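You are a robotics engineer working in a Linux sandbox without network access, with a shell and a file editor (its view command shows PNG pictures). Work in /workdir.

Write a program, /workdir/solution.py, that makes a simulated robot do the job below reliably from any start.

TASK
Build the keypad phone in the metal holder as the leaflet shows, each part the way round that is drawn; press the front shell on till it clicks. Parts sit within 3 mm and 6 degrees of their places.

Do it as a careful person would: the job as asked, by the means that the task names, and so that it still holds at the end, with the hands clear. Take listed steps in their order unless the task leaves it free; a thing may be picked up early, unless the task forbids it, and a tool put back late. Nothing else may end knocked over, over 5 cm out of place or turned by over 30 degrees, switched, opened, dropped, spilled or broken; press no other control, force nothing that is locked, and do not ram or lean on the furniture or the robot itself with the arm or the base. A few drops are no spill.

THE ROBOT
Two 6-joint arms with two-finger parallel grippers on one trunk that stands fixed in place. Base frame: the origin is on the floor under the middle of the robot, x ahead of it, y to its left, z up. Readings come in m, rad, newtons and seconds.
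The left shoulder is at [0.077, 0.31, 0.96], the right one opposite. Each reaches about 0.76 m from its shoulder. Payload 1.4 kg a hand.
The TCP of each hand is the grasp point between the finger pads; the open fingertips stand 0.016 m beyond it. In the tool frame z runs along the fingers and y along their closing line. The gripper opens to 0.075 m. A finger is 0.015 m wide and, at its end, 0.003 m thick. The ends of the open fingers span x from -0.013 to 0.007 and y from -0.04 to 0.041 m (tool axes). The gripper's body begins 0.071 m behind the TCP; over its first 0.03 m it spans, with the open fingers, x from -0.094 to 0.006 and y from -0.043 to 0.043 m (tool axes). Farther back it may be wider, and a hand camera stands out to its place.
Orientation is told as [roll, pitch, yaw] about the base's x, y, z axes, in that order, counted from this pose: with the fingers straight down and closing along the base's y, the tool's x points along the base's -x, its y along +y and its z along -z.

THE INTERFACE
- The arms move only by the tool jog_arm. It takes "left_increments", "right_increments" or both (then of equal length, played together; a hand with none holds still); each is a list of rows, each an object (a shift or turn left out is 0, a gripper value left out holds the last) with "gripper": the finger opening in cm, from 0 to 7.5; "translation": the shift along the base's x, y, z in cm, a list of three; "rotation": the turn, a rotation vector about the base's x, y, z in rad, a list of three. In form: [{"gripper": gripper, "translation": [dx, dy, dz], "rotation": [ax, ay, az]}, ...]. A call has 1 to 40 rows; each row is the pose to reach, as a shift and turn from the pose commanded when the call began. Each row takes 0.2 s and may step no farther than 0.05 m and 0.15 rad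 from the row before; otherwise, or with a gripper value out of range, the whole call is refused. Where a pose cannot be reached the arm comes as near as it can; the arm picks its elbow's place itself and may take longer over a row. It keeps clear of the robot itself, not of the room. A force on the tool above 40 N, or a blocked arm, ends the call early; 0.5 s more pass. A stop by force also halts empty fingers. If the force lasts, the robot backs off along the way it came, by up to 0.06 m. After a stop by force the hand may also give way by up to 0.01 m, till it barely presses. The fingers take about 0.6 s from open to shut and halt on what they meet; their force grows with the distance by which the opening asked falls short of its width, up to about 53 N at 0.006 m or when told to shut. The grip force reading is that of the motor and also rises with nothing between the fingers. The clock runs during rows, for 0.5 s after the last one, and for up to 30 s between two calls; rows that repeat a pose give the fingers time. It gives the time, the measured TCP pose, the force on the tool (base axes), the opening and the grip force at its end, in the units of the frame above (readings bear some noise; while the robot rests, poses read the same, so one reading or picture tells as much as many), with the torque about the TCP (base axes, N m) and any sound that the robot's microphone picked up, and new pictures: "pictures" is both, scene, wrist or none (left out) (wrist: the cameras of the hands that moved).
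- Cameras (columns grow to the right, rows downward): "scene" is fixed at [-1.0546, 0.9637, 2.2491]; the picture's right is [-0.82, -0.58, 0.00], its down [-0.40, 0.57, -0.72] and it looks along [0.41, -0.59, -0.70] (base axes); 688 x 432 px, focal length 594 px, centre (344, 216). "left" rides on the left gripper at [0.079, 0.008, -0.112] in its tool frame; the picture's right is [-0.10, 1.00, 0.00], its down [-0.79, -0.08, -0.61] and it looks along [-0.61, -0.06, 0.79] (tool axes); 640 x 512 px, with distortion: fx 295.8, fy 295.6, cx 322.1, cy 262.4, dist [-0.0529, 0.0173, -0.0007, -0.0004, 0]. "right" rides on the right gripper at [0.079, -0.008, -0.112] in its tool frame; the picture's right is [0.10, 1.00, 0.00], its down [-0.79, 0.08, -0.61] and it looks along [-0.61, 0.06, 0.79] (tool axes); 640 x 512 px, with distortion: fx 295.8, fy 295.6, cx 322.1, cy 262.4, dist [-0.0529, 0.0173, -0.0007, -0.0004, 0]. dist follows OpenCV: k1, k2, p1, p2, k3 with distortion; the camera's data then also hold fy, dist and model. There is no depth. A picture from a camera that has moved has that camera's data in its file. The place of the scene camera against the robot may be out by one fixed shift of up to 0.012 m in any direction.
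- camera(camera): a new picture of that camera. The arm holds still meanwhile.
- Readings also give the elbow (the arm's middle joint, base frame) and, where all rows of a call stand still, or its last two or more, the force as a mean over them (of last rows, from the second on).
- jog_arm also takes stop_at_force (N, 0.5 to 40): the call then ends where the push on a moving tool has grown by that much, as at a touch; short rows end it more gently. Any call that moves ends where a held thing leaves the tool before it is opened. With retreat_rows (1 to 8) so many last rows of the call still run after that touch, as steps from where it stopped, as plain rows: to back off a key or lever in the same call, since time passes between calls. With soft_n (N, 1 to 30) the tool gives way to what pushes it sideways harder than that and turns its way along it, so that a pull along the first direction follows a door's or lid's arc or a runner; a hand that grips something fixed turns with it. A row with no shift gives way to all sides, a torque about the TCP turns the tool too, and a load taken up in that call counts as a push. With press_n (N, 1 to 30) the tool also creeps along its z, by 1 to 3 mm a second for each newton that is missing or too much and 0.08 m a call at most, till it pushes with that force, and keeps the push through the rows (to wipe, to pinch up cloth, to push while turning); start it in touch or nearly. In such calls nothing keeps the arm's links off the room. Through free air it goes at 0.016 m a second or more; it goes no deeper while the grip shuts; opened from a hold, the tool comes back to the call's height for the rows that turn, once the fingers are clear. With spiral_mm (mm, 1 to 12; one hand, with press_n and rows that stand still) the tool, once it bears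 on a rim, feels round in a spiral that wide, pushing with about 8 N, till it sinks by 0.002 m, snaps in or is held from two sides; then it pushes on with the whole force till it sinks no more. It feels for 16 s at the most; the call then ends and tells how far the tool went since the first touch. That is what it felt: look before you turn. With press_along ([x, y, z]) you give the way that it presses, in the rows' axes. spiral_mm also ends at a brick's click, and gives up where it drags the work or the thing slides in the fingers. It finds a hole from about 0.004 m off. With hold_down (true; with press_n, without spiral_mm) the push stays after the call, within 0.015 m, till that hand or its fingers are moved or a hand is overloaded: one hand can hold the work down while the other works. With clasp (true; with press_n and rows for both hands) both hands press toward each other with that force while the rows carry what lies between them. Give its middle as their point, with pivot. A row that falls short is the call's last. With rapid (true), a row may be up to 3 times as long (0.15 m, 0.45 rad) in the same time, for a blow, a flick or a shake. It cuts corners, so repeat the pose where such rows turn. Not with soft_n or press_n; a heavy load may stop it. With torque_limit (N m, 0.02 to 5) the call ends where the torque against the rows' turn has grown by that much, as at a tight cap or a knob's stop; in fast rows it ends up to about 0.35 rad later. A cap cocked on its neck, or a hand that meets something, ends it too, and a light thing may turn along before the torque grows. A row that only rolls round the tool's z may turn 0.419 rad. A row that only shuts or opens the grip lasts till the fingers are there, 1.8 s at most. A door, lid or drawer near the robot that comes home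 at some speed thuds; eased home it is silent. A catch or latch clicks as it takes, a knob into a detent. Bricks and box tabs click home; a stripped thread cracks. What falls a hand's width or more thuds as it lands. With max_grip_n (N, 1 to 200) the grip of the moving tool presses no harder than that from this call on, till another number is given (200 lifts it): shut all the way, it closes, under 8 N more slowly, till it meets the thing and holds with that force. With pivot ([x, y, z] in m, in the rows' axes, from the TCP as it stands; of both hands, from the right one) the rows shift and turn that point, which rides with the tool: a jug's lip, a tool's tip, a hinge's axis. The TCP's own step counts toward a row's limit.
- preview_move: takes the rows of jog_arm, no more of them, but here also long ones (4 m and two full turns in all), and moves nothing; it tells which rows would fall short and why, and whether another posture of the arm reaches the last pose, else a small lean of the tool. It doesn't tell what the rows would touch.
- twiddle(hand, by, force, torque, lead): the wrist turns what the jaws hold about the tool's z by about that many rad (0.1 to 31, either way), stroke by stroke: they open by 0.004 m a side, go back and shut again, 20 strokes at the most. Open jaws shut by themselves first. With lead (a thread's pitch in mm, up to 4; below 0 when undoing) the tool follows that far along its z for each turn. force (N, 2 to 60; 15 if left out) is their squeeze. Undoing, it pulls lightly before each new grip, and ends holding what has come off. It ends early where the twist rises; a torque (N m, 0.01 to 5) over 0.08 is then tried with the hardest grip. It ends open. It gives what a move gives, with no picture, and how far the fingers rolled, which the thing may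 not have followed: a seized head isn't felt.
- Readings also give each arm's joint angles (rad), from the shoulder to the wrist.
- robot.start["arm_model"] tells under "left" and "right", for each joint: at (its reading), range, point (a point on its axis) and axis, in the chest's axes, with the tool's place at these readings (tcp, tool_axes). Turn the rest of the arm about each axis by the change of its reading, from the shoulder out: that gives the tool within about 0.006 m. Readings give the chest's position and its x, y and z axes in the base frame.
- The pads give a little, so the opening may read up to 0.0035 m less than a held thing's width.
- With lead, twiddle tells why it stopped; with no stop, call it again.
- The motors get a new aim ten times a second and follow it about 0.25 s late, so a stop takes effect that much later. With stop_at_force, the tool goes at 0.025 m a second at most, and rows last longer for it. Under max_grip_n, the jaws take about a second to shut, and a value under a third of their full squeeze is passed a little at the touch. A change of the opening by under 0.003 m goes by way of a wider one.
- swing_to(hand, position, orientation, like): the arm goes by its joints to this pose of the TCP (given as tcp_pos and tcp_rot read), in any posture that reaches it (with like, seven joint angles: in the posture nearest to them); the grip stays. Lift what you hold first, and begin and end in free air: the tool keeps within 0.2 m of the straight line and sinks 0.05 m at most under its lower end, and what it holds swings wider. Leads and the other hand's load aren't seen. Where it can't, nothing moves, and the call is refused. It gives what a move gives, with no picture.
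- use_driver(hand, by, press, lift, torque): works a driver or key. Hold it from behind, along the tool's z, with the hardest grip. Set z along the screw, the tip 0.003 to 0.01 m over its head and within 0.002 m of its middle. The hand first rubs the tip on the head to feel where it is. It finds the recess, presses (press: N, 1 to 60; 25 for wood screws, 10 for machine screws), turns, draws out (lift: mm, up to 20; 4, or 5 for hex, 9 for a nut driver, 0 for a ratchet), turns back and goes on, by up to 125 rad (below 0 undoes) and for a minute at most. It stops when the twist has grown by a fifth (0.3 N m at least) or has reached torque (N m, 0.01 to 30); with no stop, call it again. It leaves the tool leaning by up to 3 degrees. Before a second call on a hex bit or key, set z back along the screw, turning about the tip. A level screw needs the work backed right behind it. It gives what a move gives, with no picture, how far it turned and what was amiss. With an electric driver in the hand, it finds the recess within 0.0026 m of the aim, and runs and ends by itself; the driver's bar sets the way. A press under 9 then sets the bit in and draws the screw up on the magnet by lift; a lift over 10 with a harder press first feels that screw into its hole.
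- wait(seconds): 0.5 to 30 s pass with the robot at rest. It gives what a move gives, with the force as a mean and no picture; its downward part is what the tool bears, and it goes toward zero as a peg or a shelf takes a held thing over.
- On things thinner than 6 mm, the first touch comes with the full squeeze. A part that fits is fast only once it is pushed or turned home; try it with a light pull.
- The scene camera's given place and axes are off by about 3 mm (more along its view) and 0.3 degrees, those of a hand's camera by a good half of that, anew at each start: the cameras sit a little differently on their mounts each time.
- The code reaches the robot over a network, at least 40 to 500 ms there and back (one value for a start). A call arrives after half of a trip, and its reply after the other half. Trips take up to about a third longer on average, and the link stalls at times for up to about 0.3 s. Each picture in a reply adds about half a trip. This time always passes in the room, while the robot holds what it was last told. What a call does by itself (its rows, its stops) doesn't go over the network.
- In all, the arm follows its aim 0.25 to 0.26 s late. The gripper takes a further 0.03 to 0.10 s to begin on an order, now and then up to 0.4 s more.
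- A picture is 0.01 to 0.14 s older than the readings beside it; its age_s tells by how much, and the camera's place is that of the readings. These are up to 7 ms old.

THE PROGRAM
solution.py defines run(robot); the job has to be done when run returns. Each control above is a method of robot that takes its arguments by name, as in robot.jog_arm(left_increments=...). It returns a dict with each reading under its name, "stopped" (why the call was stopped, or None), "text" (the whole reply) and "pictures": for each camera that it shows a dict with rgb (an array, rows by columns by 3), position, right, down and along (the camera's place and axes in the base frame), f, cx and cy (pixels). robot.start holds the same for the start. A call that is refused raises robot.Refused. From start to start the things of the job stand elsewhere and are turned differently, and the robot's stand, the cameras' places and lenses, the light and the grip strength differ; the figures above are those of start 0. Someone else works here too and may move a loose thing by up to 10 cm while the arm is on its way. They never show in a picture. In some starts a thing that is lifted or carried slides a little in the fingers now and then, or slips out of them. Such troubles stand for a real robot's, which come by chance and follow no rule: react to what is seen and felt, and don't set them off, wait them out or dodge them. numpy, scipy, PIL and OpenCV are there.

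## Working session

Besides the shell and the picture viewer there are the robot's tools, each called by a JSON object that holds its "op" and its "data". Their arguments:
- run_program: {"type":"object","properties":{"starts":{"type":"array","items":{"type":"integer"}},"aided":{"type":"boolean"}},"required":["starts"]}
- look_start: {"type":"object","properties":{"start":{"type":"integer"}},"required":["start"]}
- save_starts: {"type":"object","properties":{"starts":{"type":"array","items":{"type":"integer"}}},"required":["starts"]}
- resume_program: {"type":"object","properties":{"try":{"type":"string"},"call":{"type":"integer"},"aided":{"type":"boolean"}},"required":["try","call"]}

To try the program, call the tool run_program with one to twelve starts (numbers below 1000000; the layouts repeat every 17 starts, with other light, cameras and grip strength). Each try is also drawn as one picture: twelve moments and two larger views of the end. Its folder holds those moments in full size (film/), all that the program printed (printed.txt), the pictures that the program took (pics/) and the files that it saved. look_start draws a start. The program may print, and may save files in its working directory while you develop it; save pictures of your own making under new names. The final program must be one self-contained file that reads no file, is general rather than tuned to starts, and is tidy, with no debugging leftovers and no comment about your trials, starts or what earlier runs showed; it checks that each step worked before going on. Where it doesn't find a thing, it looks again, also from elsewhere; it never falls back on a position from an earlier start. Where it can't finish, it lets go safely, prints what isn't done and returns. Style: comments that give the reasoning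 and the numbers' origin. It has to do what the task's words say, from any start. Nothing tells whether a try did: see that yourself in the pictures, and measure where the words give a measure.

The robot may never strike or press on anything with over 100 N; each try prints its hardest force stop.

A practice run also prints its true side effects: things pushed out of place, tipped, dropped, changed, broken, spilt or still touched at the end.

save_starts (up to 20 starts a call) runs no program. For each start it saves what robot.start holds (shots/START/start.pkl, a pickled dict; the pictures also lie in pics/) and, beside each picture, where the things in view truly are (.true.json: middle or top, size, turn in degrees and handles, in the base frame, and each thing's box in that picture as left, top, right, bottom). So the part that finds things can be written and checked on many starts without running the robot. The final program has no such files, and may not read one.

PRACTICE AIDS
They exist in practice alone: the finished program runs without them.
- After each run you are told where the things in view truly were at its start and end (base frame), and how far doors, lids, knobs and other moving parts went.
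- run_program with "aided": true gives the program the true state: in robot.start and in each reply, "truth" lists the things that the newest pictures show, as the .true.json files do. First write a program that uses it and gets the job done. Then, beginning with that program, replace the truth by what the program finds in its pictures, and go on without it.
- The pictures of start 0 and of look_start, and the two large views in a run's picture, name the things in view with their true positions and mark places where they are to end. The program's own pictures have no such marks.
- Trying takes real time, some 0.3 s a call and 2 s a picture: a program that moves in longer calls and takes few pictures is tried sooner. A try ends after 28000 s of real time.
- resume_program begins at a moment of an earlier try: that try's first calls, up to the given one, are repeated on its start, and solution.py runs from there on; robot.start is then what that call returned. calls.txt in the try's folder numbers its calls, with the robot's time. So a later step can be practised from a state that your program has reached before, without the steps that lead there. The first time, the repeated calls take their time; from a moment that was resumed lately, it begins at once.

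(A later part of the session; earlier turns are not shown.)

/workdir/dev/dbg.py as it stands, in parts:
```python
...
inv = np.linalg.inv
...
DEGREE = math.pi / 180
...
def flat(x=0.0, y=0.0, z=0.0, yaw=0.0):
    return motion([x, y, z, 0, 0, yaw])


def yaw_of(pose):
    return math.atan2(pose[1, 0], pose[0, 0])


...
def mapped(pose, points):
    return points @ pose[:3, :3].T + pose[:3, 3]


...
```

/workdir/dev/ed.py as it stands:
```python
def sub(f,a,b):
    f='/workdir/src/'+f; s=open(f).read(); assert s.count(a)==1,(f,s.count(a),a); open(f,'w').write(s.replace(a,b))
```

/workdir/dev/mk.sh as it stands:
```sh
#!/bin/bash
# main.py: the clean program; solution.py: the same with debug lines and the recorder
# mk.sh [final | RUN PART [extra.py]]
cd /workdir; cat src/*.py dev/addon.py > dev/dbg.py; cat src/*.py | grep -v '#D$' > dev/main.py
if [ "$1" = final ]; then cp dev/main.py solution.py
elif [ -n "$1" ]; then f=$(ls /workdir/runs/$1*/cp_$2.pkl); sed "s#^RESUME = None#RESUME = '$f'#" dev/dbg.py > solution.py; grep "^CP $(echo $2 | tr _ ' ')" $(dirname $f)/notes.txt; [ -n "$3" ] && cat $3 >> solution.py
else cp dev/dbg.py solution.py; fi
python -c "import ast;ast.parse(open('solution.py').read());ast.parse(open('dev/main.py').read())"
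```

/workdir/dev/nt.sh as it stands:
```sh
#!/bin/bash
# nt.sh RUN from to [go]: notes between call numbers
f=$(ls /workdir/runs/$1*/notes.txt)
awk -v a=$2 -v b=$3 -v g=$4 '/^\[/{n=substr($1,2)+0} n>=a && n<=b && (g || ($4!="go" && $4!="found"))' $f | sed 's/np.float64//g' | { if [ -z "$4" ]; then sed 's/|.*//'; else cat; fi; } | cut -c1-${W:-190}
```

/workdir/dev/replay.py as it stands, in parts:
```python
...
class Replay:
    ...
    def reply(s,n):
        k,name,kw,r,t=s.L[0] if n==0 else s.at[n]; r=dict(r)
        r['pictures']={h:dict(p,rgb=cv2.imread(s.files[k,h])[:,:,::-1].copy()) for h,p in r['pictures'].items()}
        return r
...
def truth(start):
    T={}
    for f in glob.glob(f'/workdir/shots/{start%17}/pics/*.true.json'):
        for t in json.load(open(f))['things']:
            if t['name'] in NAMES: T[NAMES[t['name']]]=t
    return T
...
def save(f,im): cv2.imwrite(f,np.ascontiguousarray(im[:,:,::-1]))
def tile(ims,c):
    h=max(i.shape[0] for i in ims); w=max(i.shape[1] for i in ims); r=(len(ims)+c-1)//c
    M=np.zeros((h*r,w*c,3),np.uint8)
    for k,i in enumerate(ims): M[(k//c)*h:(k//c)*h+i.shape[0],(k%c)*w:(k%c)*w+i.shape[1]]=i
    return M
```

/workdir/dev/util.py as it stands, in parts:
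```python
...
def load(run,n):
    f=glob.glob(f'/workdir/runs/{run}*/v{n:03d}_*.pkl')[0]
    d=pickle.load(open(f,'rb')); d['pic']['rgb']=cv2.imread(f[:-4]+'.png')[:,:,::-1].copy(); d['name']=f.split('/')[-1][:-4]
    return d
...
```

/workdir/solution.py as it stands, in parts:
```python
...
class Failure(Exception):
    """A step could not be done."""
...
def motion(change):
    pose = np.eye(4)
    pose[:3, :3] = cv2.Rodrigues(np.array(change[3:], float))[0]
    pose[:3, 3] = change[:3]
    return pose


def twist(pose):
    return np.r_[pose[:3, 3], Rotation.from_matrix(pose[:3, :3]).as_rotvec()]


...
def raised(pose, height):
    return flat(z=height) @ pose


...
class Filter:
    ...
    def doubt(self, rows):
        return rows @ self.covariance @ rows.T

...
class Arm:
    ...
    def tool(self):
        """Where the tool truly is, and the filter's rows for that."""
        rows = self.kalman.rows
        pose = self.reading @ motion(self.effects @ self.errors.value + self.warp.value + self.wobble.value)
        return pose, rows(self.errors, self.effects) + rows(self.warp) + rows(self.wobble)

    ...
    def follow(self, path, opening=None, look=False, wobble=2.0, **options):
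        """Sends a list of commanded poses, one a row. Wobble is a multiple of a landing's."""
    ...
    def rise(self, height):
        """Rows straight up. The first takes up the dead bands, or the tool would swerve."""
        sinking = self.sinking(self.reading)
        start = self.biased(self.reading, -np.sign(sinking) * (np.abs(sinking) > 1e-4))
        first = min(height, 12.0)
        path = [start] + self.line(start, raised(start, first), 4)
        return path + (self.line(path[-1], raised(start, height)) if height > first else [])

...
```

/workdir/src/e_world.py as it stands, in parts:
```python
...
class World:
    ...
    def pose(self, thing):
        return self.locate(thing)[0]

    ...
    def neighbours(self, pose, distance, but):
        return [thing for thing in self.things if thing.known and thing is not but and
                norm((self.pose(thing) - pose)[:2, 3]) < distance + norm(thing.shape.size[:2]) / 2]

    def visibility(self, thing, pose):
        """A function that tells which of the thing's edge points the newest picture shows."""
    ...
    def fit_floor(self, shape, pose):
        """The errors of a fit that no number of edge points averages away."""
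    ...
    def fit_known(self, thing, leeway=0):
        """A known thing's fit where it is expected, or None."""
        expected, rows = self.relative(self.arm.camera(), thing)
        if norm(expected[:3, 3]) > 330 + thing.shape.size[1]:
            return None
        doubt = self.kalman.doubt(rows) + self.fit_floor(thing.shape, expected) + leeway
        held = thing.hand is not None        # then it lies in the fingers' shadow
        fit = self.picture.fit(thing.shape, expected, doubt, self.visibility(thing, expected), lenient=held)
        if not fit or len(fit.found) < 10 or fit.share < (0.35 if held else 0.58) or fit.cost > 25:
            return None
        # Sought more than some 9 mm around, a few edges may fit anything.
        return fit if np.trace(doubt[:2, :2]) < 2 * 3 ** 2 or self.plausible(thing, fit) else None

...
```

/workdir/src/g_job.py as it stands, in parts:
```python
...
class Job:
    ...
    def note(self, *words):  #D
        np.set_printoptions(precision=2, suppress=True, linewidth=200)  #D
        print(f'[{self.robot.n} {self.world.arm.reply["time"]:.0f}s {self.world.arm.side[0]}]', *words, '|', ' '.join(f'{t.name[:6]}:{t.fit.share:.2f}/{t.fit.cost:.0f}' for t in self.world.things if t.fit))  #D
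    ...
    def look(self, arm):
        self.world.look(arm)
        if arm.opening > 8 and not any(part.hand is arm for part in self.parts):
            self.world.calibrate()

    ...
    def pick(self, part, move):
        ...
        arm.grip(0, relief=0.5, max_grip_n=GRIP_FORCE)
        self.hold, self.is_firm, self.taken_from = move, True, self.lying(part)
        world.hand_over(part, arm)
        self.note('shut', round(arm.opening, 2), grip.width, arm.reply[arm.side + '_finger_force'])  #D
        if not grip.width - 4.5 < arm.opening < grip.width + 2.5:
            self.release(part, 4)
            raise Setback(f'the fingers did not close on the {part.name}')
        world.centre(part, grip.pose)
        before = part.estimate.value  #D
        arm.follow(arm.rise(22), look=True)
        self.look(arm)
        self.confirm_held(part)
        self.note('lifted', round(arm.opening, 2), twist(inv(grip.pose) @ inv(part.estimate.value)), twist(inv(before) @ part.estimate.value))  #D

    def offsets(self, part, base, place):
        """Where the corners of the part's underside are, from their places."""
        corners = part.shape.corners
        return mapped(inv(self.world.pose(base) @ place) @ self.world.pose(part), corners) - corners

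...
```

View /tmp/a.png

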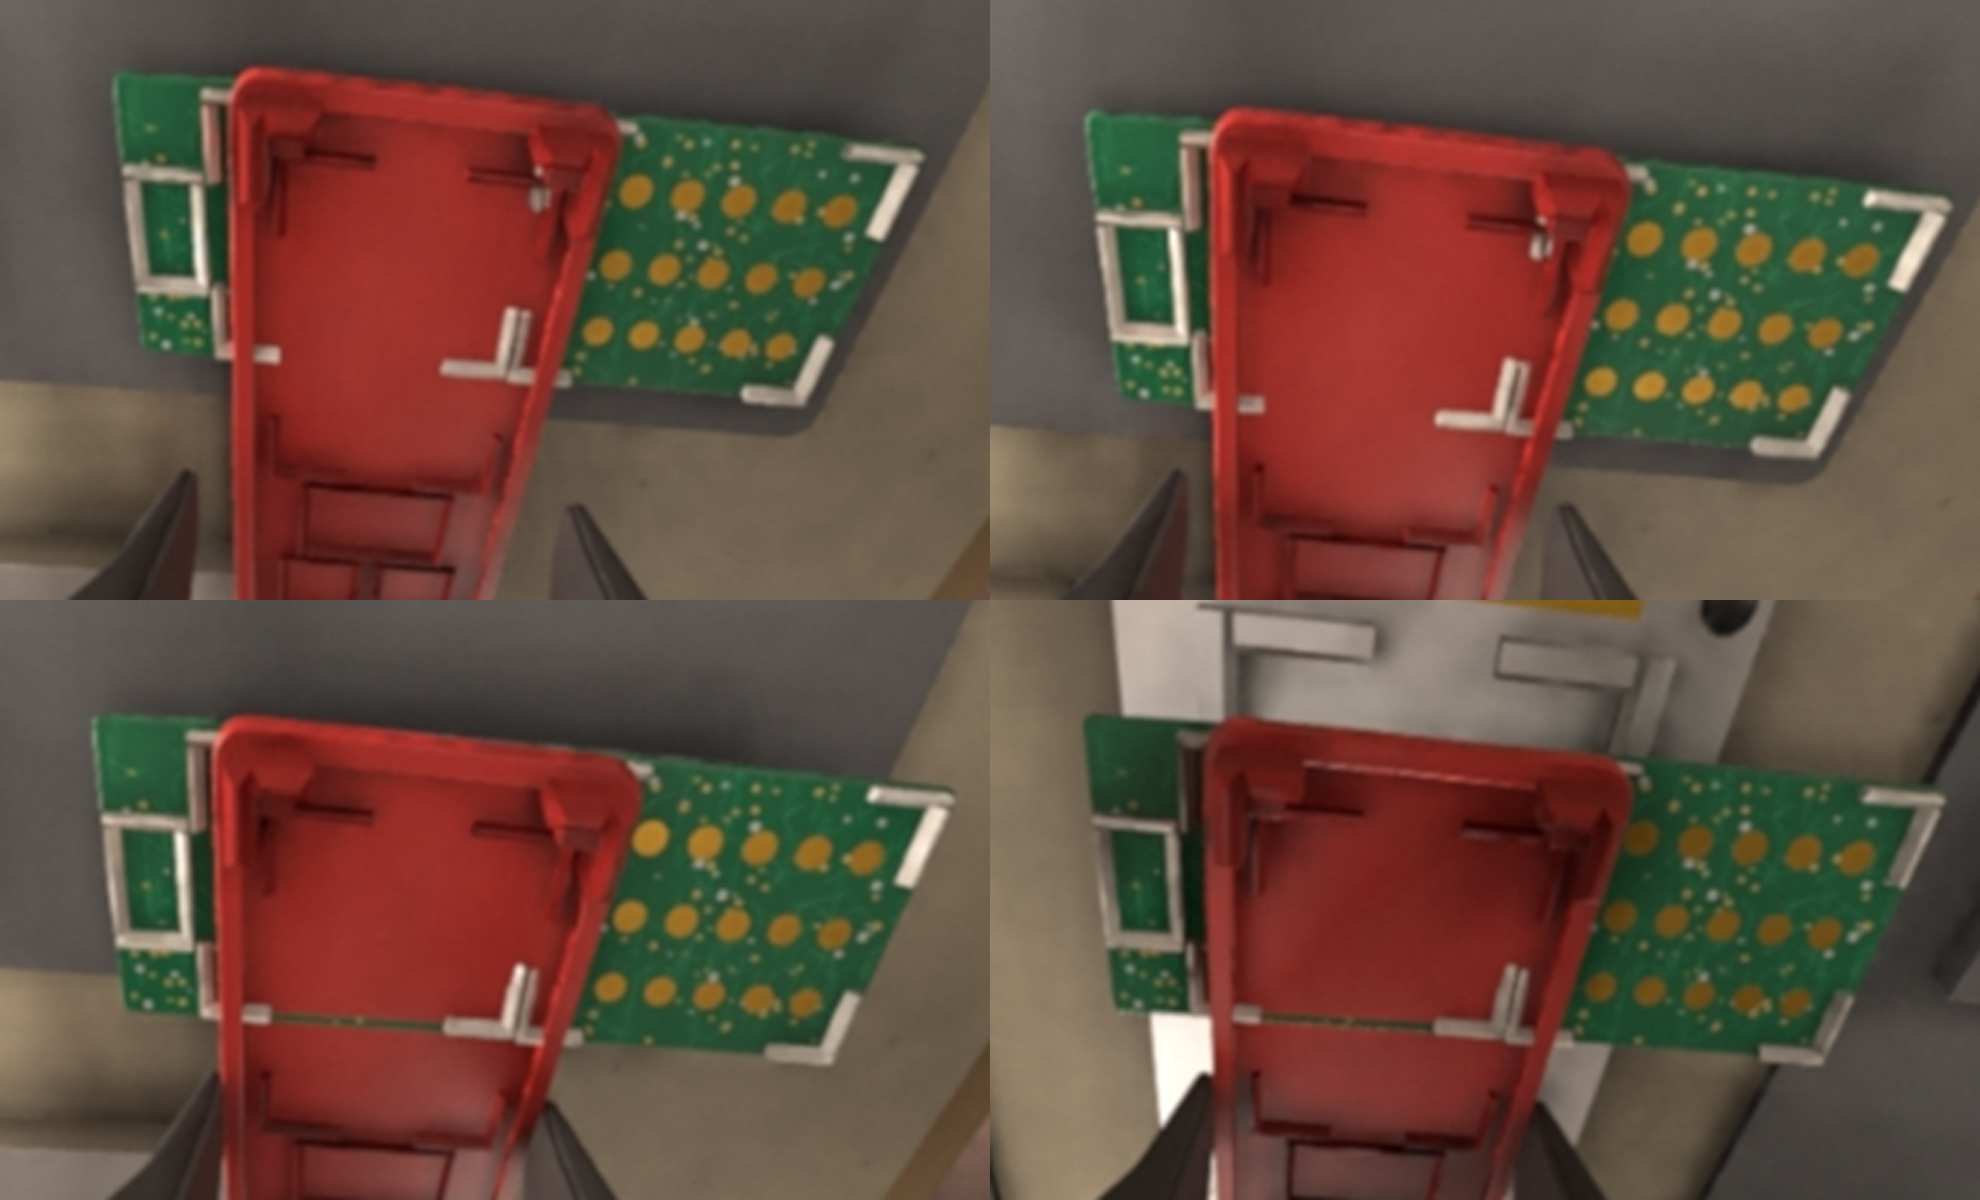

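```bash
cd /workdir/dev; python - <<'E'
from replay import *
from dbg import *
for s in range(17):
    T=truth(s); r=T['rear shell']; R=flat(*1000*np.array(r['centre']),r['yaw']*DEGREE)
    o=[]
    for n,b in T.items():
        if n=='rear shell': continue
        B=flat(*1000*np.array(b['centre']),b['yaw']*DEGREE); w,l=1000*np.array(b['size'][:2])
        g=np.array([(x,y,0) for x in np.linspace(-w/2,w/2,20) for y in np.linspace(-l/2,l/2,40)])
        p=mapped(inv(R)@B,g); ins=(np.abs(p[:,:2])<[26+3,61+3]).all(1)
        if ins.any(): o.append((n,ins.mean().round(2),(inv(B)@R)[:2,3].round(0),round(yaw_of(inv(B)@R)/DEGREE),b['tilt'],b['foot_top_z']))
    print(s,r['centre'],r['yaw'],r['tilt'],r['foot_top_z'],o)
E
cat ../runs/008_start16/printed.txt | cut -c1-200 | tail -20
```

```text
0 [0.523, 0.0, 0.758] 158.0 4 [0.75, 0.766] []
1 [0.515, 0.049, 0.76] 103.0 0 [0.754, 0.766] []
2 [0.445, -0.077, 0.759] -68.0 3 [0.75, 0.768] []
3 [0.346, -0.048, 0.759] -3.0 0 [0.753, 0.766] [('main board', np.float64(0.5), array([-40.,  15.]), 89, 1, [0.752, 0.756])]
4 [0.429, -0.018, 0.755] 91.0 20 [0.74, 0.769] []
5 [0.395, 0.026, 0.759] -18.0 1 [0.752, 0.767] []
6 [0.33, 0.092, 0.758] -75.0 11 [0.74, 0.776] []
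7 [0.413, 0.231, 0.758] 103.0 0 [0.752, 0.764] []
8 [0.439, -0.028, 0.757] 82.0 15 [0.743, 0.771] []
9 [0.462, -0.035, 0.759] -91.0 3 [0.75, 0.768] []
10 [0.375, 0.131, 0.758] 166.0 4 [0.75, 0.767] []
11 [0.465, -0.03, 0.76] 179.0 0 [0.754, 0.766] []
12 [0.397, 0.088, 0.76] -51.0 0 [0.754, 0.766] []
13 [0.271, 0.03, 0.757] -108.0 10 [0.74, 0.774] []
14 [0.311, -0.122, 0.758] -137.0 2 [0.75, 0.766] [('main board', np.float64(0.46), array([-31.,  16.]), -49, 3, [0.752, 0.757])]
15 [0.323, 0.138, 0.758] 109.0 0 [0.752, 0.764] []
16 [0.46, -0.114, 0.758] -177.0 0 [0.752, 0.764] [('main board', np.float64(0.48), array([-21.,  30.]), -87, 0, [0.752, 0.755])]
real seconds 66
```

{"op": "look_start", "data": {"start": 14}}

```text
time: 0.0
left_tcp_pos: [0.3141, 0.113, 0.9923]
left_tcp_rot: [0.012, 0.005, 0.002]
left_ft_force: [-0.2, 0.2, -0.1]
left_wrist_torque: [-0.01, -0.02, -0.02]
left_grip_width: 0.0749
left_finger_force: 0.1
left_joint angles: [0.564, 0.321, 0.0, 1.405, 1.428, 1.58, 0.565]
left_elbow: [0.1471, 0.245, 1.2111]
right_tcp_pos: [0.3176, -0.2353, 1.0262]
right_tcp_rot: [0.005, -0.002, 0.0]
right_ft_force: [-0.7, 0.4, -0.2]
right_wrist_torque: [-0.01, 0.03, -0.01]
right_grip_width: 0.0749
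right_finger_force: 0.0
right_joint angles: [0.209, 0.15, 0.0, 1.478, 1.51, 1.567, 0.209]
right_elbow: [0.1179, -0.2881, 1.221]
chest position: [-0.0002, -0.0, 0.9599]
chest axes: [[1.0, 0.0, 0.0], [0.0, 1.0, 0.0], [0.0, 0.0, 1.0]]
pictures: runs/019_start14/pics/000_scene.png, runs/019_start14/pics/000_right.png, runs/019_start14/pics/000_left.png
```

```bash
cd /workdir/dev; python - <<'E'
from replay import *
ims=[]
for s in (14,16,3):
  for h in ('right','left'):
    f=glob.glob(f'/workdir/shots/{s}/pics/*_{h}.png')[0]; J=json.load(open(f.replace('.png','.true.json')))
    t=[t for t in J['things'] if t['name']=='rear shell']
    if not t: continue
    b=t[0]['box']; cx,cy=(b[0]+b[2])//2,(b[1]+b[3])//2; im=np.pad(cv2.imread(f)[:,:,::-1],((110,110),(110,110),(0,0)))
    im=cv2.resize(im[cy:cy+220,cx:cx+220],None,fx=3,fy=3,interpolation=cv2.INTER_CUBIC); cv2.putText(im,f'{s}{h}',(5,20),0,.7,(255,255,255),2); ims.append(im)
save('/tmp/a.png',tile(ims,3))
E
ls ../runs/008_start16; tail -15 ../runs/008_start16/notes.txt | cut -c1-200
```

```text
calls.txt
film
film.png
log.pkl
pics
printed.txt
solution.pytail: cannot open '../runs/008_start16/notes.txt' for reading: No such file or directory
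```

View /tmp/a.png

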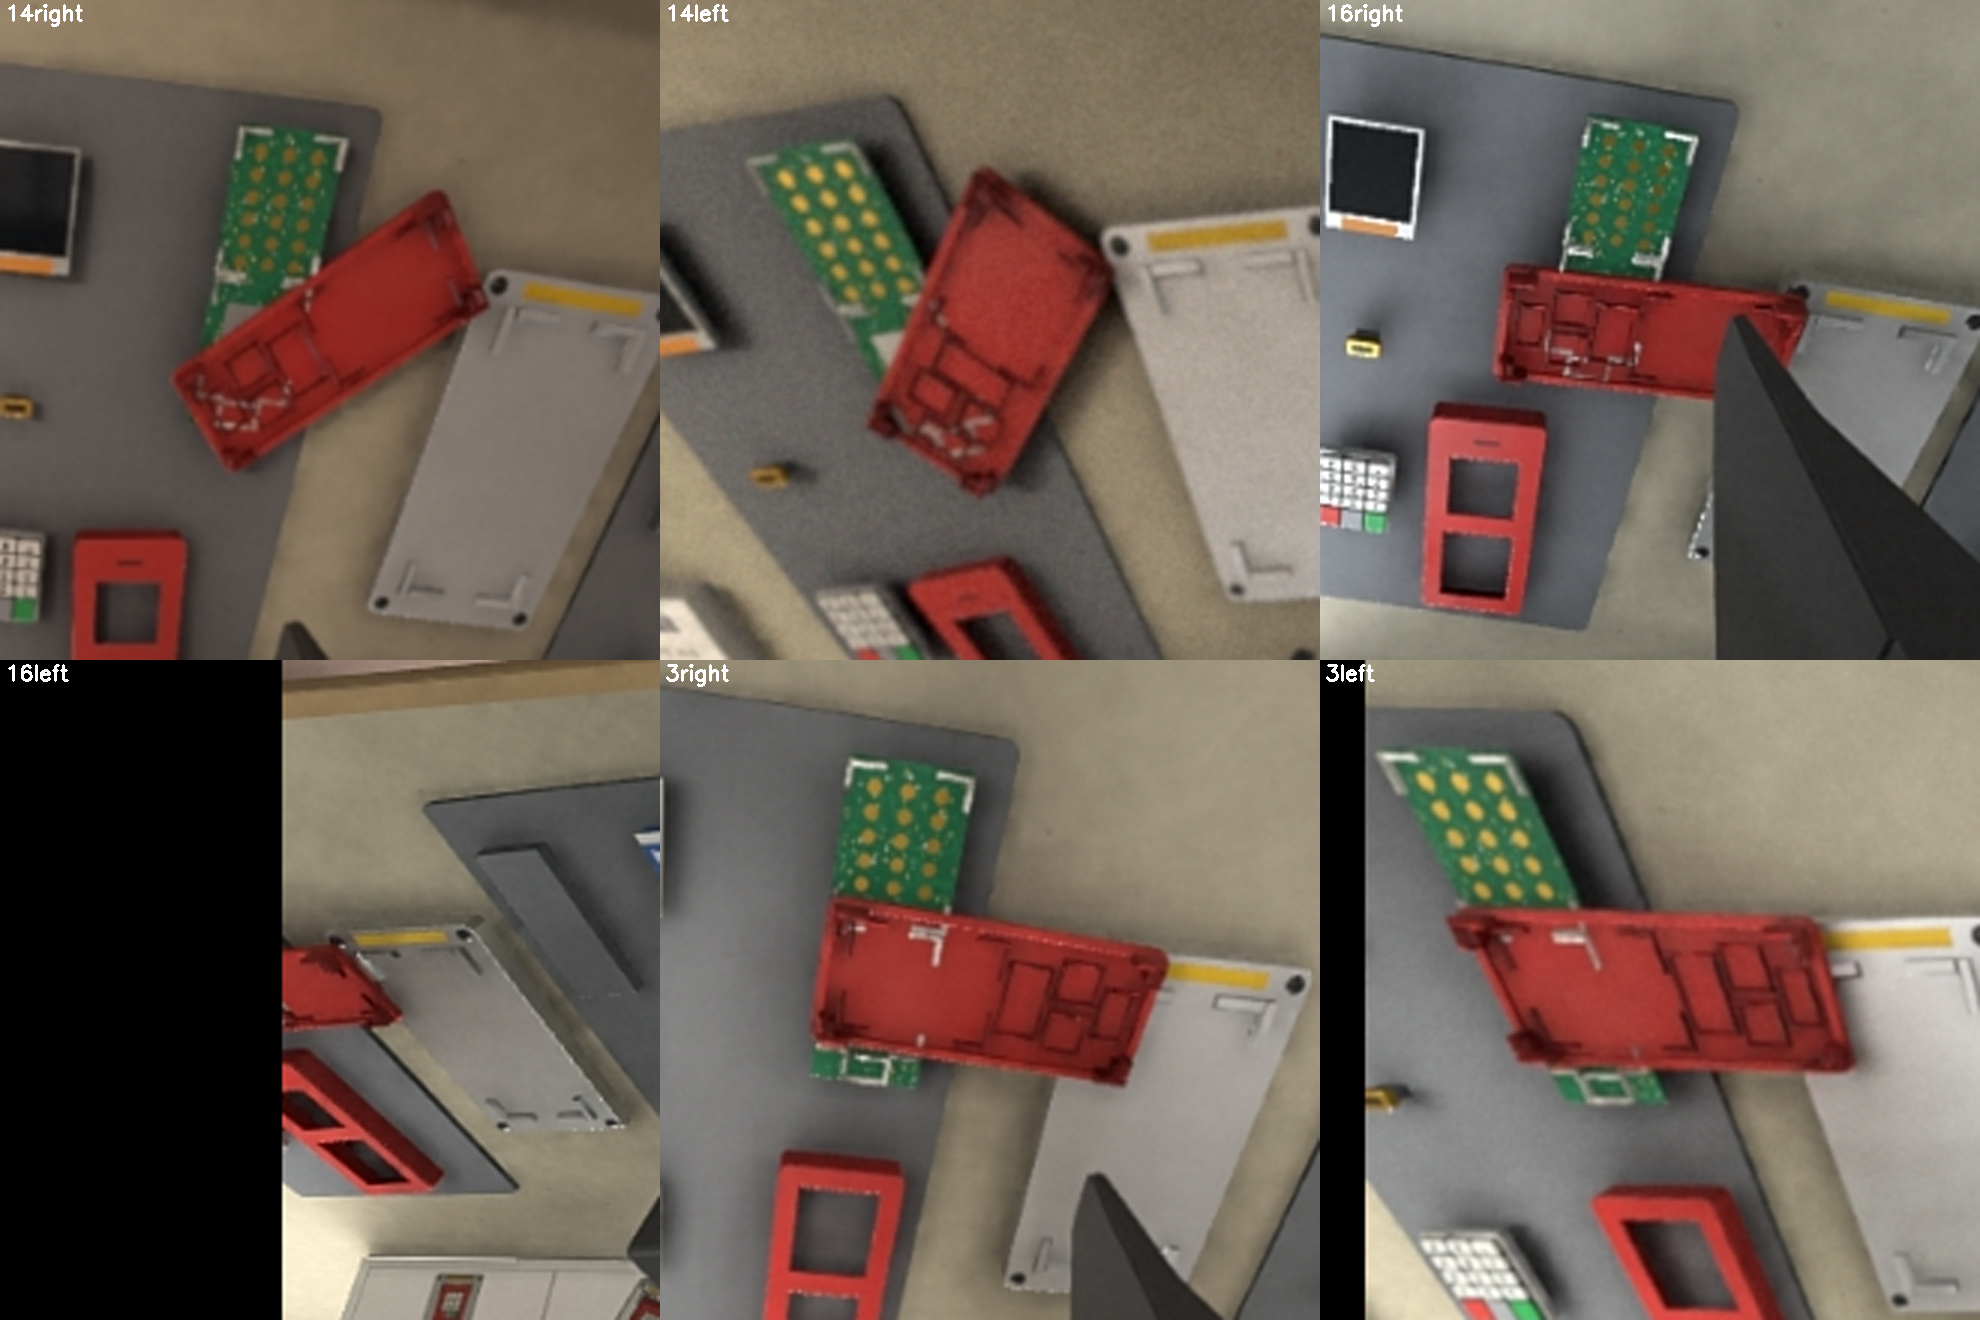

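```bash
cd /workdir/dev; cp -r ../src /tmp/src_bak_0130; python - <<'E'
from ed import sub
sub('e_world.py',"""        doubt = self.kalman.doubt(rows) + self.fit_floor(thing.shape, expected) + leeway
        held = thing.hand is not None        # then it lies in the fingers' shadow
        fit = self.picture.fit(thing.shape, expected, doubt, self.visibility(thing, expected), lenient=held)
""","""        doubt = self.kalman.doubt(rows) + leeway
        held = thing.hand is not None        # then it lies in the fingers' shadow
        fit = self.picture.fit(thing.shape, expected, doubt + self.fit_floor(thing.shape, expected),
                               self.visibility(thing, expected), lenient=held)
""")
sub('g_job.py',"""        before = part.estimate.value  #D
        arm.follow(arm.rise(22), look=True)
        self.look(arm)
""","""        before = part.estimate.value  #D
        under = self.lying_under(part)
        if under:
            self.peel(part, under)
        else:
            arm.follow(arm.rise(22), look=True)
            self.look(arm)
""")
sub('g_job.py',"""    def offsets(self, part, base, place):""","""    def lying_under(self, part):
        \"\"\"Another loose part that this one lies across, or None.\"\"\"
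        for other in self.world.neighbours(self.world.pose(part), 70, part):
            if other in self.parts and not other.installed:
                points = mapped(inv(self.world.pose(part)) @ self.world.pose(other), other.shape.points)
                if (np.abs(points[:, :2]) < part.shape.size[:2] / 2).all(1).any():
                    return other
        return None

    def peel(self, part, under):
        \"\"\"Lifts a part off another whose ribs may be caught in it.

        It is rolled about its long edge, which meanwhile holds the other down.
        \"\"\"
        arm, world = part.hand, self.world
        side = np.sign((inv(world.pose(part)) @ world.pose(under))[0, 3])
        edge = inv(arm.tool()[0]) @ world.pose(part) @ flat(side * part.shape.size[0] / 2)
        start = arm.command
        def rolled(angle, height):
            return raised(start @ edge @ motion([0, 0, 0, 0, side * angle * DEGREE, 0]) @ inv(edge), height)
        for a, b in (((0, 0), (0, -10)), ((0, -10), (8, -10)), ((8, -10), (16, -10)), ((16, -10), (16, 16)), ((16, 16), (0, 28))):
            arm.follow([rolled(*(np.array(a) + (np.array(b) - a) * k / 6)) for k in range(1, 7)], look=True)
            self.look(arm)
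            self.note('peel', b, under.name, arm.reply[arm.side + '_ft_force'], arm.reply[arm.side + '_wrist_torque'], arm.opening, twist(inv(start) @ arm.reading))  #D

    def offsets(self, part, base, place):""")
E
cat > x_stop.py <<'E'

_cc = Job.carry
def _carry(self, part, move, height):
    r = _cc(self, part, move, height)
    Job.withdraw = lambda s: None
    raise Failure('stop')
Job.carry = _carry
LIMIT = 0
E
bash mk.sh; cat x_stop.py >> ../solution.py
```

```text
(no output)
```

{"op": "run_program", "data": {"starts": [20,14,16]}}

```text
start 20: the program ran to its end; ended at 98 s after 28 calls; force stops 0; side effects: keypad rear is still touched; picture: runs/020_start20/film.png
truly, at the start (base frame, m): rear shell middle [0.346, -0.048, 0.759], turned -3.0 degrees; small battery middle [0.315, 0.24, 0.755], turned 90.0 degrees; loudspeaker middle [0.395, 0.24, 0.755], turned 0.0 degrees; rear camera middle [0.45, 0.24, 0.755], turned -90.0 degrees; vibration motor middle [0.505, 0.24, 0.755], turned -90.0 degrees; torch module middle [0.465, 0.155, 0.755], turned 0.0 degrees; main board middle [0.33, -0.087, 0.754], turned -92.0 degrees; display module middle [0.307, -0.181, 0.754], turned 88.0 degrees; earpiece middle [0.382, -0.183, 0.754], turned -92.0 degrees; keypad middle [0.462, -0.186, 0.756], turned -92.0 degrees; front shell middle [0.485, -0.095, 0.75], turned -92.0 degrees; parts rest middle [0.408, -0.139, 0.746], turned -92.0 degrees; mended phone middle [0.355, -0.31, 0.748], turned -86.0 degrees; boxed charger middle [0.495, -0.31, 0.749], turned -95.0 degrees; brown mailer left inner wall middle [0.355, -0.431, 0.741], turned to -0.0 degrees (shut 90.0, open 0.0); parts rest middle [0.405, 0.195, 0.746], turned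 -90.0 degrees
truly, at the end (base frame, m): rear shell middle [0.403, 0.027, 0.775], turned -90.0 degrees; loudspeaker middle [0.395, 0.24, 0.755], turned 0.0 degrees; rear camera middle [0.45, 0.24, 0.755], turned -90.0 degrees; vibration motor middle [0.505, 0.24, 0.755], turned -90.0 degrees; torch module middle [0.465, 0.155, 0.755], turned 0.0 degrees; main board middle [0.364, 0.041, 0.769], turned -179.0 degrees; display module middle [0.307, -0.181, 0.754], turned 88.0 degrees; keypad middle [0.462, -0.186, 0.756], turned -92.0 degrees; front shell middle [0.485, -0.095, 0.75], turned -92.0 degrees; parts rest middle [0.405, 0.195, 0.746], turned -90.0 degrees; parts rest middle [0.408, -0.139, 0.746], turned -92.0 degrees; leaflet middle [0.71, 0.056, 0.873], turned -96.0 degrees; mended phone middle [0.355, -0.31, 0.748], turned -86.0 degrees; boxed charger middle [0.495, -0.31, 0.749], turned -95.0 degrees
truly, parts that move: brown mailer left inner wall turns from 90 (shut) to 0 (open) degrees: -0 at the start, -0 to -0 on the way, -0 at the end; brown mailer left front ear turns from 90 (shut) to 0 (open) degrees: -0 at the start, -0 to -0 on the way, -0 at the end; brown mailer left wall top turns from 90 (shut) to 0 (open) degrees: -0 at the start, -0 to -0 on the way, -0 at the end; brown mailer left outer wall turns from 90 (shut) to 0 (open) degrees: -0 at the start, -0 to -0 on the way, -0 at the end
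Giving up: stop. Not done: fitting the rear shell, fitting the battery, fitting the torch, fitting the loudspeaker, fitting the motor, fitting the rear camera, fitting the main board, fitting the earpiece, fitting the display, fitting the keypad, fitting the front shell, pressing the front shell on.
real seconds 119

start 14: the program ran to its end; ended at 112 s after 36 calls; force stops 0; side effects: keypad rear is still touched; picture: runs/020_start14/film.png
truly, at the start (base frame, m): rear shell middle [0.311, -0.122, 0.758], turned -137.0 degrees; small battery middle [0.3, 0.171, 0.755], turned 92.0 degrees; loudspeaker middle [0.38, 0.174, 0.755], turned 2.0 degrees; rear camera middle [0.435, 0.176, 0.755], turned -88.0 degrees; vibration motor middle [0.49, 0.178, 0.755], turned -88.0 degrees; torch module middle [0.453, 0.091, 0.755], turned 2.0 degrees; main board middle [0.296, -0.154, 0.754], turned -88.0 degrees; display module middle [0.28, -0.249, 0.754], turned 92.0 degrees; earpiece middle [0.355, -0.247, 0.754], turned -88.0 degrees; keypad middle [0.435, -0.244, 0.756], turned -88.0 degrees; front shell middle [0.468, -0.18, 0.75], turned 97.0 degrees; parts rest middle [0.392, 0.129, 0.746], turned -88.0 degrees; parts rest middle [0.378, -0.201, 0.746], turned -88.0 degrees; mended phone middle [0.305, -0.36, 0.748], turned -86.0 degrees; boxed charger middle [0.445, -0.36, 0.749], turned -95.0 degrees; brown mailer left inner wall middle [0.305, -0.481, 0.741], turned to -0.0 degrees (shut 90.0, open 0.0)
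truly, at the end (base frame, m): rear shell middle [0.356, -0.022, 0.776], turned -90.0 degrees; small battery middle [0.3, 0.171, 0.755], turned 92.0 degrees; loudspeaker middle [0.38, 0.174, 0.755], turned 2.0 degrees; rear camera middle [0.435, 0.176, 0.755], turned -88.0 degrees; vibration motor middle [0.49, 0.178, 0.755], turned -88.0 degrees; torch module middle [0.453, 0.091, 0.755], turned 2.0 degrees; main board middle [0.298, -0.151, 0.754], turned -86.0 degrees; display module middle [0.28, -0.249, 0.754], turned 92.0 degrees; keypad middle [0.435, -0.244, 0.756], turned -88.0 degrees; front shell middle [0.469, -0.18, 0.75], turned 97.0 degrees; parts rest middle [0.392, 0.129, 0.746], turned -88.0 degrees; parts rest middle [0.378, -0.201, 0.746], turned -88.0 degrees; mended phone middle [0.305, -0.36, 0.748], turned -86.0 degrees; boxed charger middle [0.445, -0.36, 0.749], turned -95.0 degrees; leaflet middle [0.716, 0.0, 0.873], turned -89.0 degrees
truly, parts that move: brown mailer left inner wall turns from 90 (shut) to 0 (open) degrees: -0 at the start, -0 to -0 on the way, -0 at the end; brown mailer left wall top turns from 90 (shut) to 0 (open) degrees: -0 at the start, -0 to -0 on the way, -0 at the end; brown mailer left outer wall turns from 90 (shut) to 0 (open) degrees: -0 at the start, -0 to -0 on the way, -0 at the end; brown mailer left front ear turns from 90 (shut) to 0 (open) degrees: -0 at the start, -0 to -0 on the way, -0 at the end
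Giving up: stop. Not done: fitting the rear shell, fitting the battery, fitting the torch, fitting the loudspeaker, fitting the motor, fitting the rear camera, fitting the main board, fitting the earpiece, fitting the display, fitting the keypad, fitting the front shell, pressing the front shell on.
real seconds 132

start 16: the program ran to its end; ended at 107 s after 25 calls; force stops 0; side effects: none; picture: runs/020_start16/film.png
truly, at the start (base frame, m): rear shell middle [0.46, -0.114, 0.758], turned -177.0 degrees; small battery middle [0.401, 0.167, 0.755], turned 92.0 degrees; loudspeaker middle [0.481, 0.17, 0.755], turned 2.0 degrees; rear camera middle [0.536, 0.172, 0.755], turned -88.0 degrees; vibration motor middle [0.591, 0.174, 0.755], turned -88.0 degrees; torch module middle [0.554, 0.088, 0.755], turned 2.0 degrees; main board middle [0.43, -0.135, 0.754], turned -90.0 degrees; display module middle [0.41, -0.23, 0.754], turned 90.0 degrees; earpiece middle [0.485, -0.23, 0.754], turned -90.0 degrees; keypad middle [0.565, -0.23, 0.756], turned -90.0 degrees; front shell middle [0.574, -0.169, 0.75], turned 93.0 degrees; parts rest middle [0.51, -0.185, 0.746], turned -90.0 degrees; mended phone middle [0.455, -0.36, 0.748], turned -86.0 degrees; boxed charger middle [0.595, -0.36, 0.749], turned -95.0 degrees; brown mailer left inner wall middle [0.455, -0.481, 0.741], turned to -0.0 degrees (shut 90.0, open 0.0); parts rest middle [0.493, 0.126, 0.746], turned -88.0 degrees
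truly, at the end (base frame, m): rear shell middle [0.46, -0.114, 0.758], turned -177.0 degrees; small battery middle [0.401, 0.167, 0.755], turned 92.0 degrees; vibration motor middle [0.591, 0.174, 0.755], turned -88.0 degrees; torch module middle [0.554, 0.088, 0.755], turned 2.0 degrees; main board middle [0.43, -0.135, 0.754], turned -90.0 degrees; display module middle [0.41, -0.23, 0.754], turned 90.0 degrees; earpiece middle [0.485, -0.23, 0.754], turned -90.0 degrees; keypad middle [0.565, -0.23, 0.756], turned -90.0 degrees; front shell middle [0.574, -0.169, 0.75], turned 93.0 degrees; brown mailer left front ear middle [0.376, -0.555, 0.741], turned to -0.0 degrees (shut 90.0, open 0.0); mended phone middle [0.455, -0.36, 0.748], turned -86.0 degrees; brown mailer left inner wall middle [0.455, -0.481, 0.741], turned to -0.0 degrees (shut 90.0, open 0.0); brown mailer left wall top middle [0.455, -0.513, 0.741], turned to -0.0 degrees (shut 90.0, open 0.0); brown mailer left outer wall middle [0.455, -0.545, 0.741], turned to -0.0 degrees (shut 90.0, open 0.0); brown mailer front wall middle [0.375, -0.665, 0.741], turned to 0.0 degrees (shut 90.0, open 0.0); brown mailer left back ear middle [0.534, -0.555, 0.741], turned to 0.0 degrees (shut 90.0, open 0.0)
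truly, parts that move: brown mailer left inner wall turns from 90 (shut) to 0 (open) degrees: -0 at the start, -0 to -0 on the way, -0 at the end; brown mailer left front ear turns from 90 (shut) to 0 (open) degrees: -0 at the start, -0 to -0 on the way, -0 at the end; brown mailer left wall top turns from 90 (shut) to 0 (open) degrees: -0 at the start, -0 to -0 on the way, -0 at the end; brown mailer left outer wall turns from 90 (shut) to 0 (open) degrees: -0 at the start, -0 to -0 on the way, -0 at the end; brown mailer front wall turns from 90 (shut) to 0 (open) degrees: 0 at the start, 0 to 0 on the way, 0 at the end; brown mailer left back ear turns from 90 (shut) to 0 (open) degrees: 0 at the start, 0 to 0 on the way, 0 at the end
Trying again: the rear shell is not where it was.
Giving up: too many setbacks. Not done: fitting the rear shell, fitting the battery, fitting the torch, fitting the loudspeaker, fitting the motor, fitting the rear camera, fitting the main board, fitting the earpiece, fitting the display, fitting the keypad, fitting the front shell, pressing the front shell on.
real seconds 116
```

```bash
cd /workdir/dev; for s in 20 14 16; do echo == $s; W=250 bash nt.sh 020_start$s 0 50 go | grep -v found | tail -14; done
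```

```text
== 20
[18 69s r] go [ 2.85 -0.95  1.98] | holder:0.93/2 rear s:0.86/1 left m:1.00/0 right :0.87/1 keypad:0.85/0
CP rear shell call 18
[20 69s r] PLAN rear shell right lean 10 tip 0.6 width 52.0 gaps (4.5, 4.5) to holder 0 yaw 87 cost 0.7 | holder:0.93/2 rear s:0.86/1 left m:1.00/0 right :0.87/1 keypad:0.85/0
[21 78s r] go [-0.37  0.67 -0.93] | holder:0.93/1 rear s:0.81/1 right :1.00/0
[22 81s r] go [0.56 1.06 1.43] | holder:0.96/1 rear s:0.91/1 right :1.00/0
[23 84s r] go [ 0.11  0.36 -0.03] | holder:0.97/1 rear s:0.87/2 right :1.00/0
[23 84s r] hover [0.39 0.21 5.85] | holder:0.97/1 rear s:0.87/2 right :1.00/0
[24 87s r] go [-0.54 -0.   -0.44] | holder:0.95/1 rear s:0.84/0 right :0.98/0
[24 87s r] down [0.03 0.62 0.45] | holder:0.95/1 rear s:0.84/0 right :0.98/0
[26 89s r] shut 51.6 52.0 13.4 | holder:0.95/1 rear s:0.84/0 right :0.98/0
[27 91s r] lifted 51.6 [ 0.84  0.1   1.61  0.01 -0.02  0.  ] [-0.04 -0.07  1.08 -0.02  0.01  0.  ] | holder:0.89/1 rear s:0.85/10 right :0.66/0
[28 98s r] go [-1.55 -3.24 -2.82] | holder:0.72/3 rear s:0.89/8 left m:1.00/1 right :0.83/0 keypad:0.79/1 torch:0.80/1 motor:0.82/1
[28 98s r] at [ 3.32 -2.21 19.05] 4.3 [0.17 0.23 0.27] [-2.0, -2.0, -0.4] | holder:0.72/3 rear s:0.89/8 left m:1.00/1 right :0.83/0 keypad:0.79/1 torch:0.80/1 motor:0.82/1
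Giving up: stop. Not done: fitting the rear shell, fitting the battery, fitting the torch, fitting the loudspeaker, fitting the motor, fitting the rear camera, fitting the main board, fitting the earpiece, fitting the display, fitting the keypad, fit
== 14
[27 87s r] hover [0.32 1.58 5.08] | holder:0.97/1 front :0.77/1 rear s:0.89/1 main b:0.94/0 right :1.00/0 displa:0.75/0
[28 91s r] go [0.14 0.46 0.19] | holder:0.97/1 front :0.77/1 rear s:0.90/2 main b:0.91/0 right :1.00/0 displa:0.76/0
[28 91s r] down [0.23 0.39 0.2 ] | holder:0.97/1 front :0.77/1 rear s:0.90/2 main b:0.91/0 right :1.00/0 displa:0.76/0
[30 94s r] shut 51.5 52.0 12.3 | holder:0.97/1 front :0.77/1 rear s:0.90/2 main b:0.91/0 right :1.00/0 displa:0.76/0
[31 96s r] peel (0, -10) main board [-0.6, -0.8, 7.6] [-0.25, 0.19, -0.01] 51.7 [-0.13  1.82 -0.37 -0.01 -0.   -0.  ] | holder:0.98/1 front :0.74/0 rear s:0.43/18 right :1.00/0 displa:0.74/1
[32 98s r] peel (8, -10) main board [-0.3, 0.0, 11.9] [-0.41, 0.33, 0.01] 51.5 [-0.57  0.65 -4.93 -0.15 -0.    0.02] | holder:0.94/3 front :0.74/0 right :1.00/0 displa:0.74/0
[33 101s r] peel (16, -10) main board [-3.6, -2.3, 17.5] [-0.55, 0.4, -0.04] 51.5 [-0.9  -0.95 -9.52 -0.29  0.    0.04] | holder:0.93/2 front :0.67/1 rear s:0.39/14 displa:0.94/0
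[34 103s r] peel (16, 16) main board [-0.8, 0.4, -2.3] [0.05, 0.03, 0.02] 51.5 [ -2.07  -9.17 -20.08  -0.26   0.01   0.04] | holder:0.94/3 front :0.72/1 rear s:0.40/5 displa:0.76/1
[35 105s r] peel (0, 28) main board [-4.2, -3.0, 0.5] [0.08, 0.01, -0.05] 51.5 [ -4.95  -0.32 -27.58  -0.     0.     0.  ] | holder:0.99/2 front :0.61/0 rear s:0.42/4 right :1.00/0 displa:0.70/0
[35 105s r] slid [-0.14 -0.02  3.19  0.1   0.03  0.  ] 0.41785714285714287 True | holder:0.99/2 front :0.61/0 rear s:0.90/2 right :1.00/0 displa:0.70/0
[35 105s r] lifted 51.5 [-1.08  0.28  3.49  0.03  0.1  -0.  ] [-0.15  0.12  4.    0.08  0.03  0.  ] | holder:0.99/2 front :0.61/0 rear s:0.90/2 right :1.00/0 displa:0.70/0
[36 112s r] go [ 1.08 -2.65 -0.72] | holder:0.99/4 front :0.82/1 rear s:0.86/2 left m:1.00/0 right :1.00/0 keypad:0.71/1 loudsp:1.00/0 rear c:0.89/0
[36 112s r] at [ 2.57  1.13 20.7 ] 2.85 [0.17 0.2  0.28] [-0.4, 0.5, -0.1] | holder:0.99/4 front :0.82/1 rear s:0.86/2 left m:1.00/0 right :1.00/0 keypad:0.71/1 loudsp:1.00/0 rear c:0.89/0
Giving up: stop. Not done: fitting the rear shell, fitting the battery, fitting the torch, fitting the loudspeaker, fitting the motor, fitting the rear camera, fitting the main board, fitting the earpiece, fitting the display, fitting the keypad, fit
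== 16
[3 12s l] go [ 0.54  0.42 -2.7 ] | 
[6 23s l] go [-1.67 -0.34  0.37] | holder:0.90/2 rear s:0.77/6 left m:0.70/0 loudsp:1.00/0 motor:0.95/0 rear c:0.98/0
[8 34s l] go [ 0.31 -1.2   1.64] | holder:0.93/0 rear s:0.91/4 left m:1.00/1 right :0.88/1 loudsp:1.00/0
[10 42s l] go [ 0.02 -0.69  0.25] | holder:0.89/3 rear s:0.87/1 left m:1.00/1 loudsp:0.98/1 motor:1.00/0 rear c:1.00/1
[14 58s r] go [-1.52 -8.73 -1.74] | holder:0.93/4 front :0.92/1 rear s:0.85/1 left m:0.98/1 right :0.75/7 batter:0.84/1
[16 66s r] go [ 0.72 -0.84  0.5 ] | holder:0.96/1 front :0.98/1 rear s:0.82/2 left m:1.00/0 right :0.83/4
[18 72s r] go [-2.78 -0.46  1.47] | holder:0.95/4 front :0.99/1 rear s:0.91/1 left m:1.00/0 right :0.74/3 keypad:0.91/0 earpie:0.82/0
CP rear shell call 18
[21 79s r] PLAN rear shell left lean 35 tip 0.6 width 52.0 gaps (4.5, 4.5) to holder 0 yaw -88 cost 2.2 | holder:0.95/4 front :0.99/1 rear s:0.91/1 left m:1.00/0 right :0.74/3 keypad:0.91/0 earpie:0.82/0
[22 88s l] go [ 1.57  0.51 -0.6 ] | holder:0.89/1 front :0.88/2 rear s:0.88/1 right :0.62/1 keypad:0.68/2 displa:0.72/1
[23 91s l] go [0.78 0.13 1.14] | holder:0.78/0 front :0.73/0 rear s:0.71/1 keypad:0.68/0 displa:0.63/0 earpie:0.73/1
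[24 94s l] go [ 0.38  0.54 -0.78] | holder:0.74/1 front :0.78/1 right :0.68/1 keypad:0.72/0 displa:0.63/0 earpie:0.75/1
Trying again: the rear shell is not where it was.
Giving up: too many setbacks. Not done: fitting the rear shell, fitting the battery, fitting the torch, fitting the loudspeaker, fitting the motor, fitting the rear camera, fitting the main board, fitting the earpiece, fitting the display, fitting th
```

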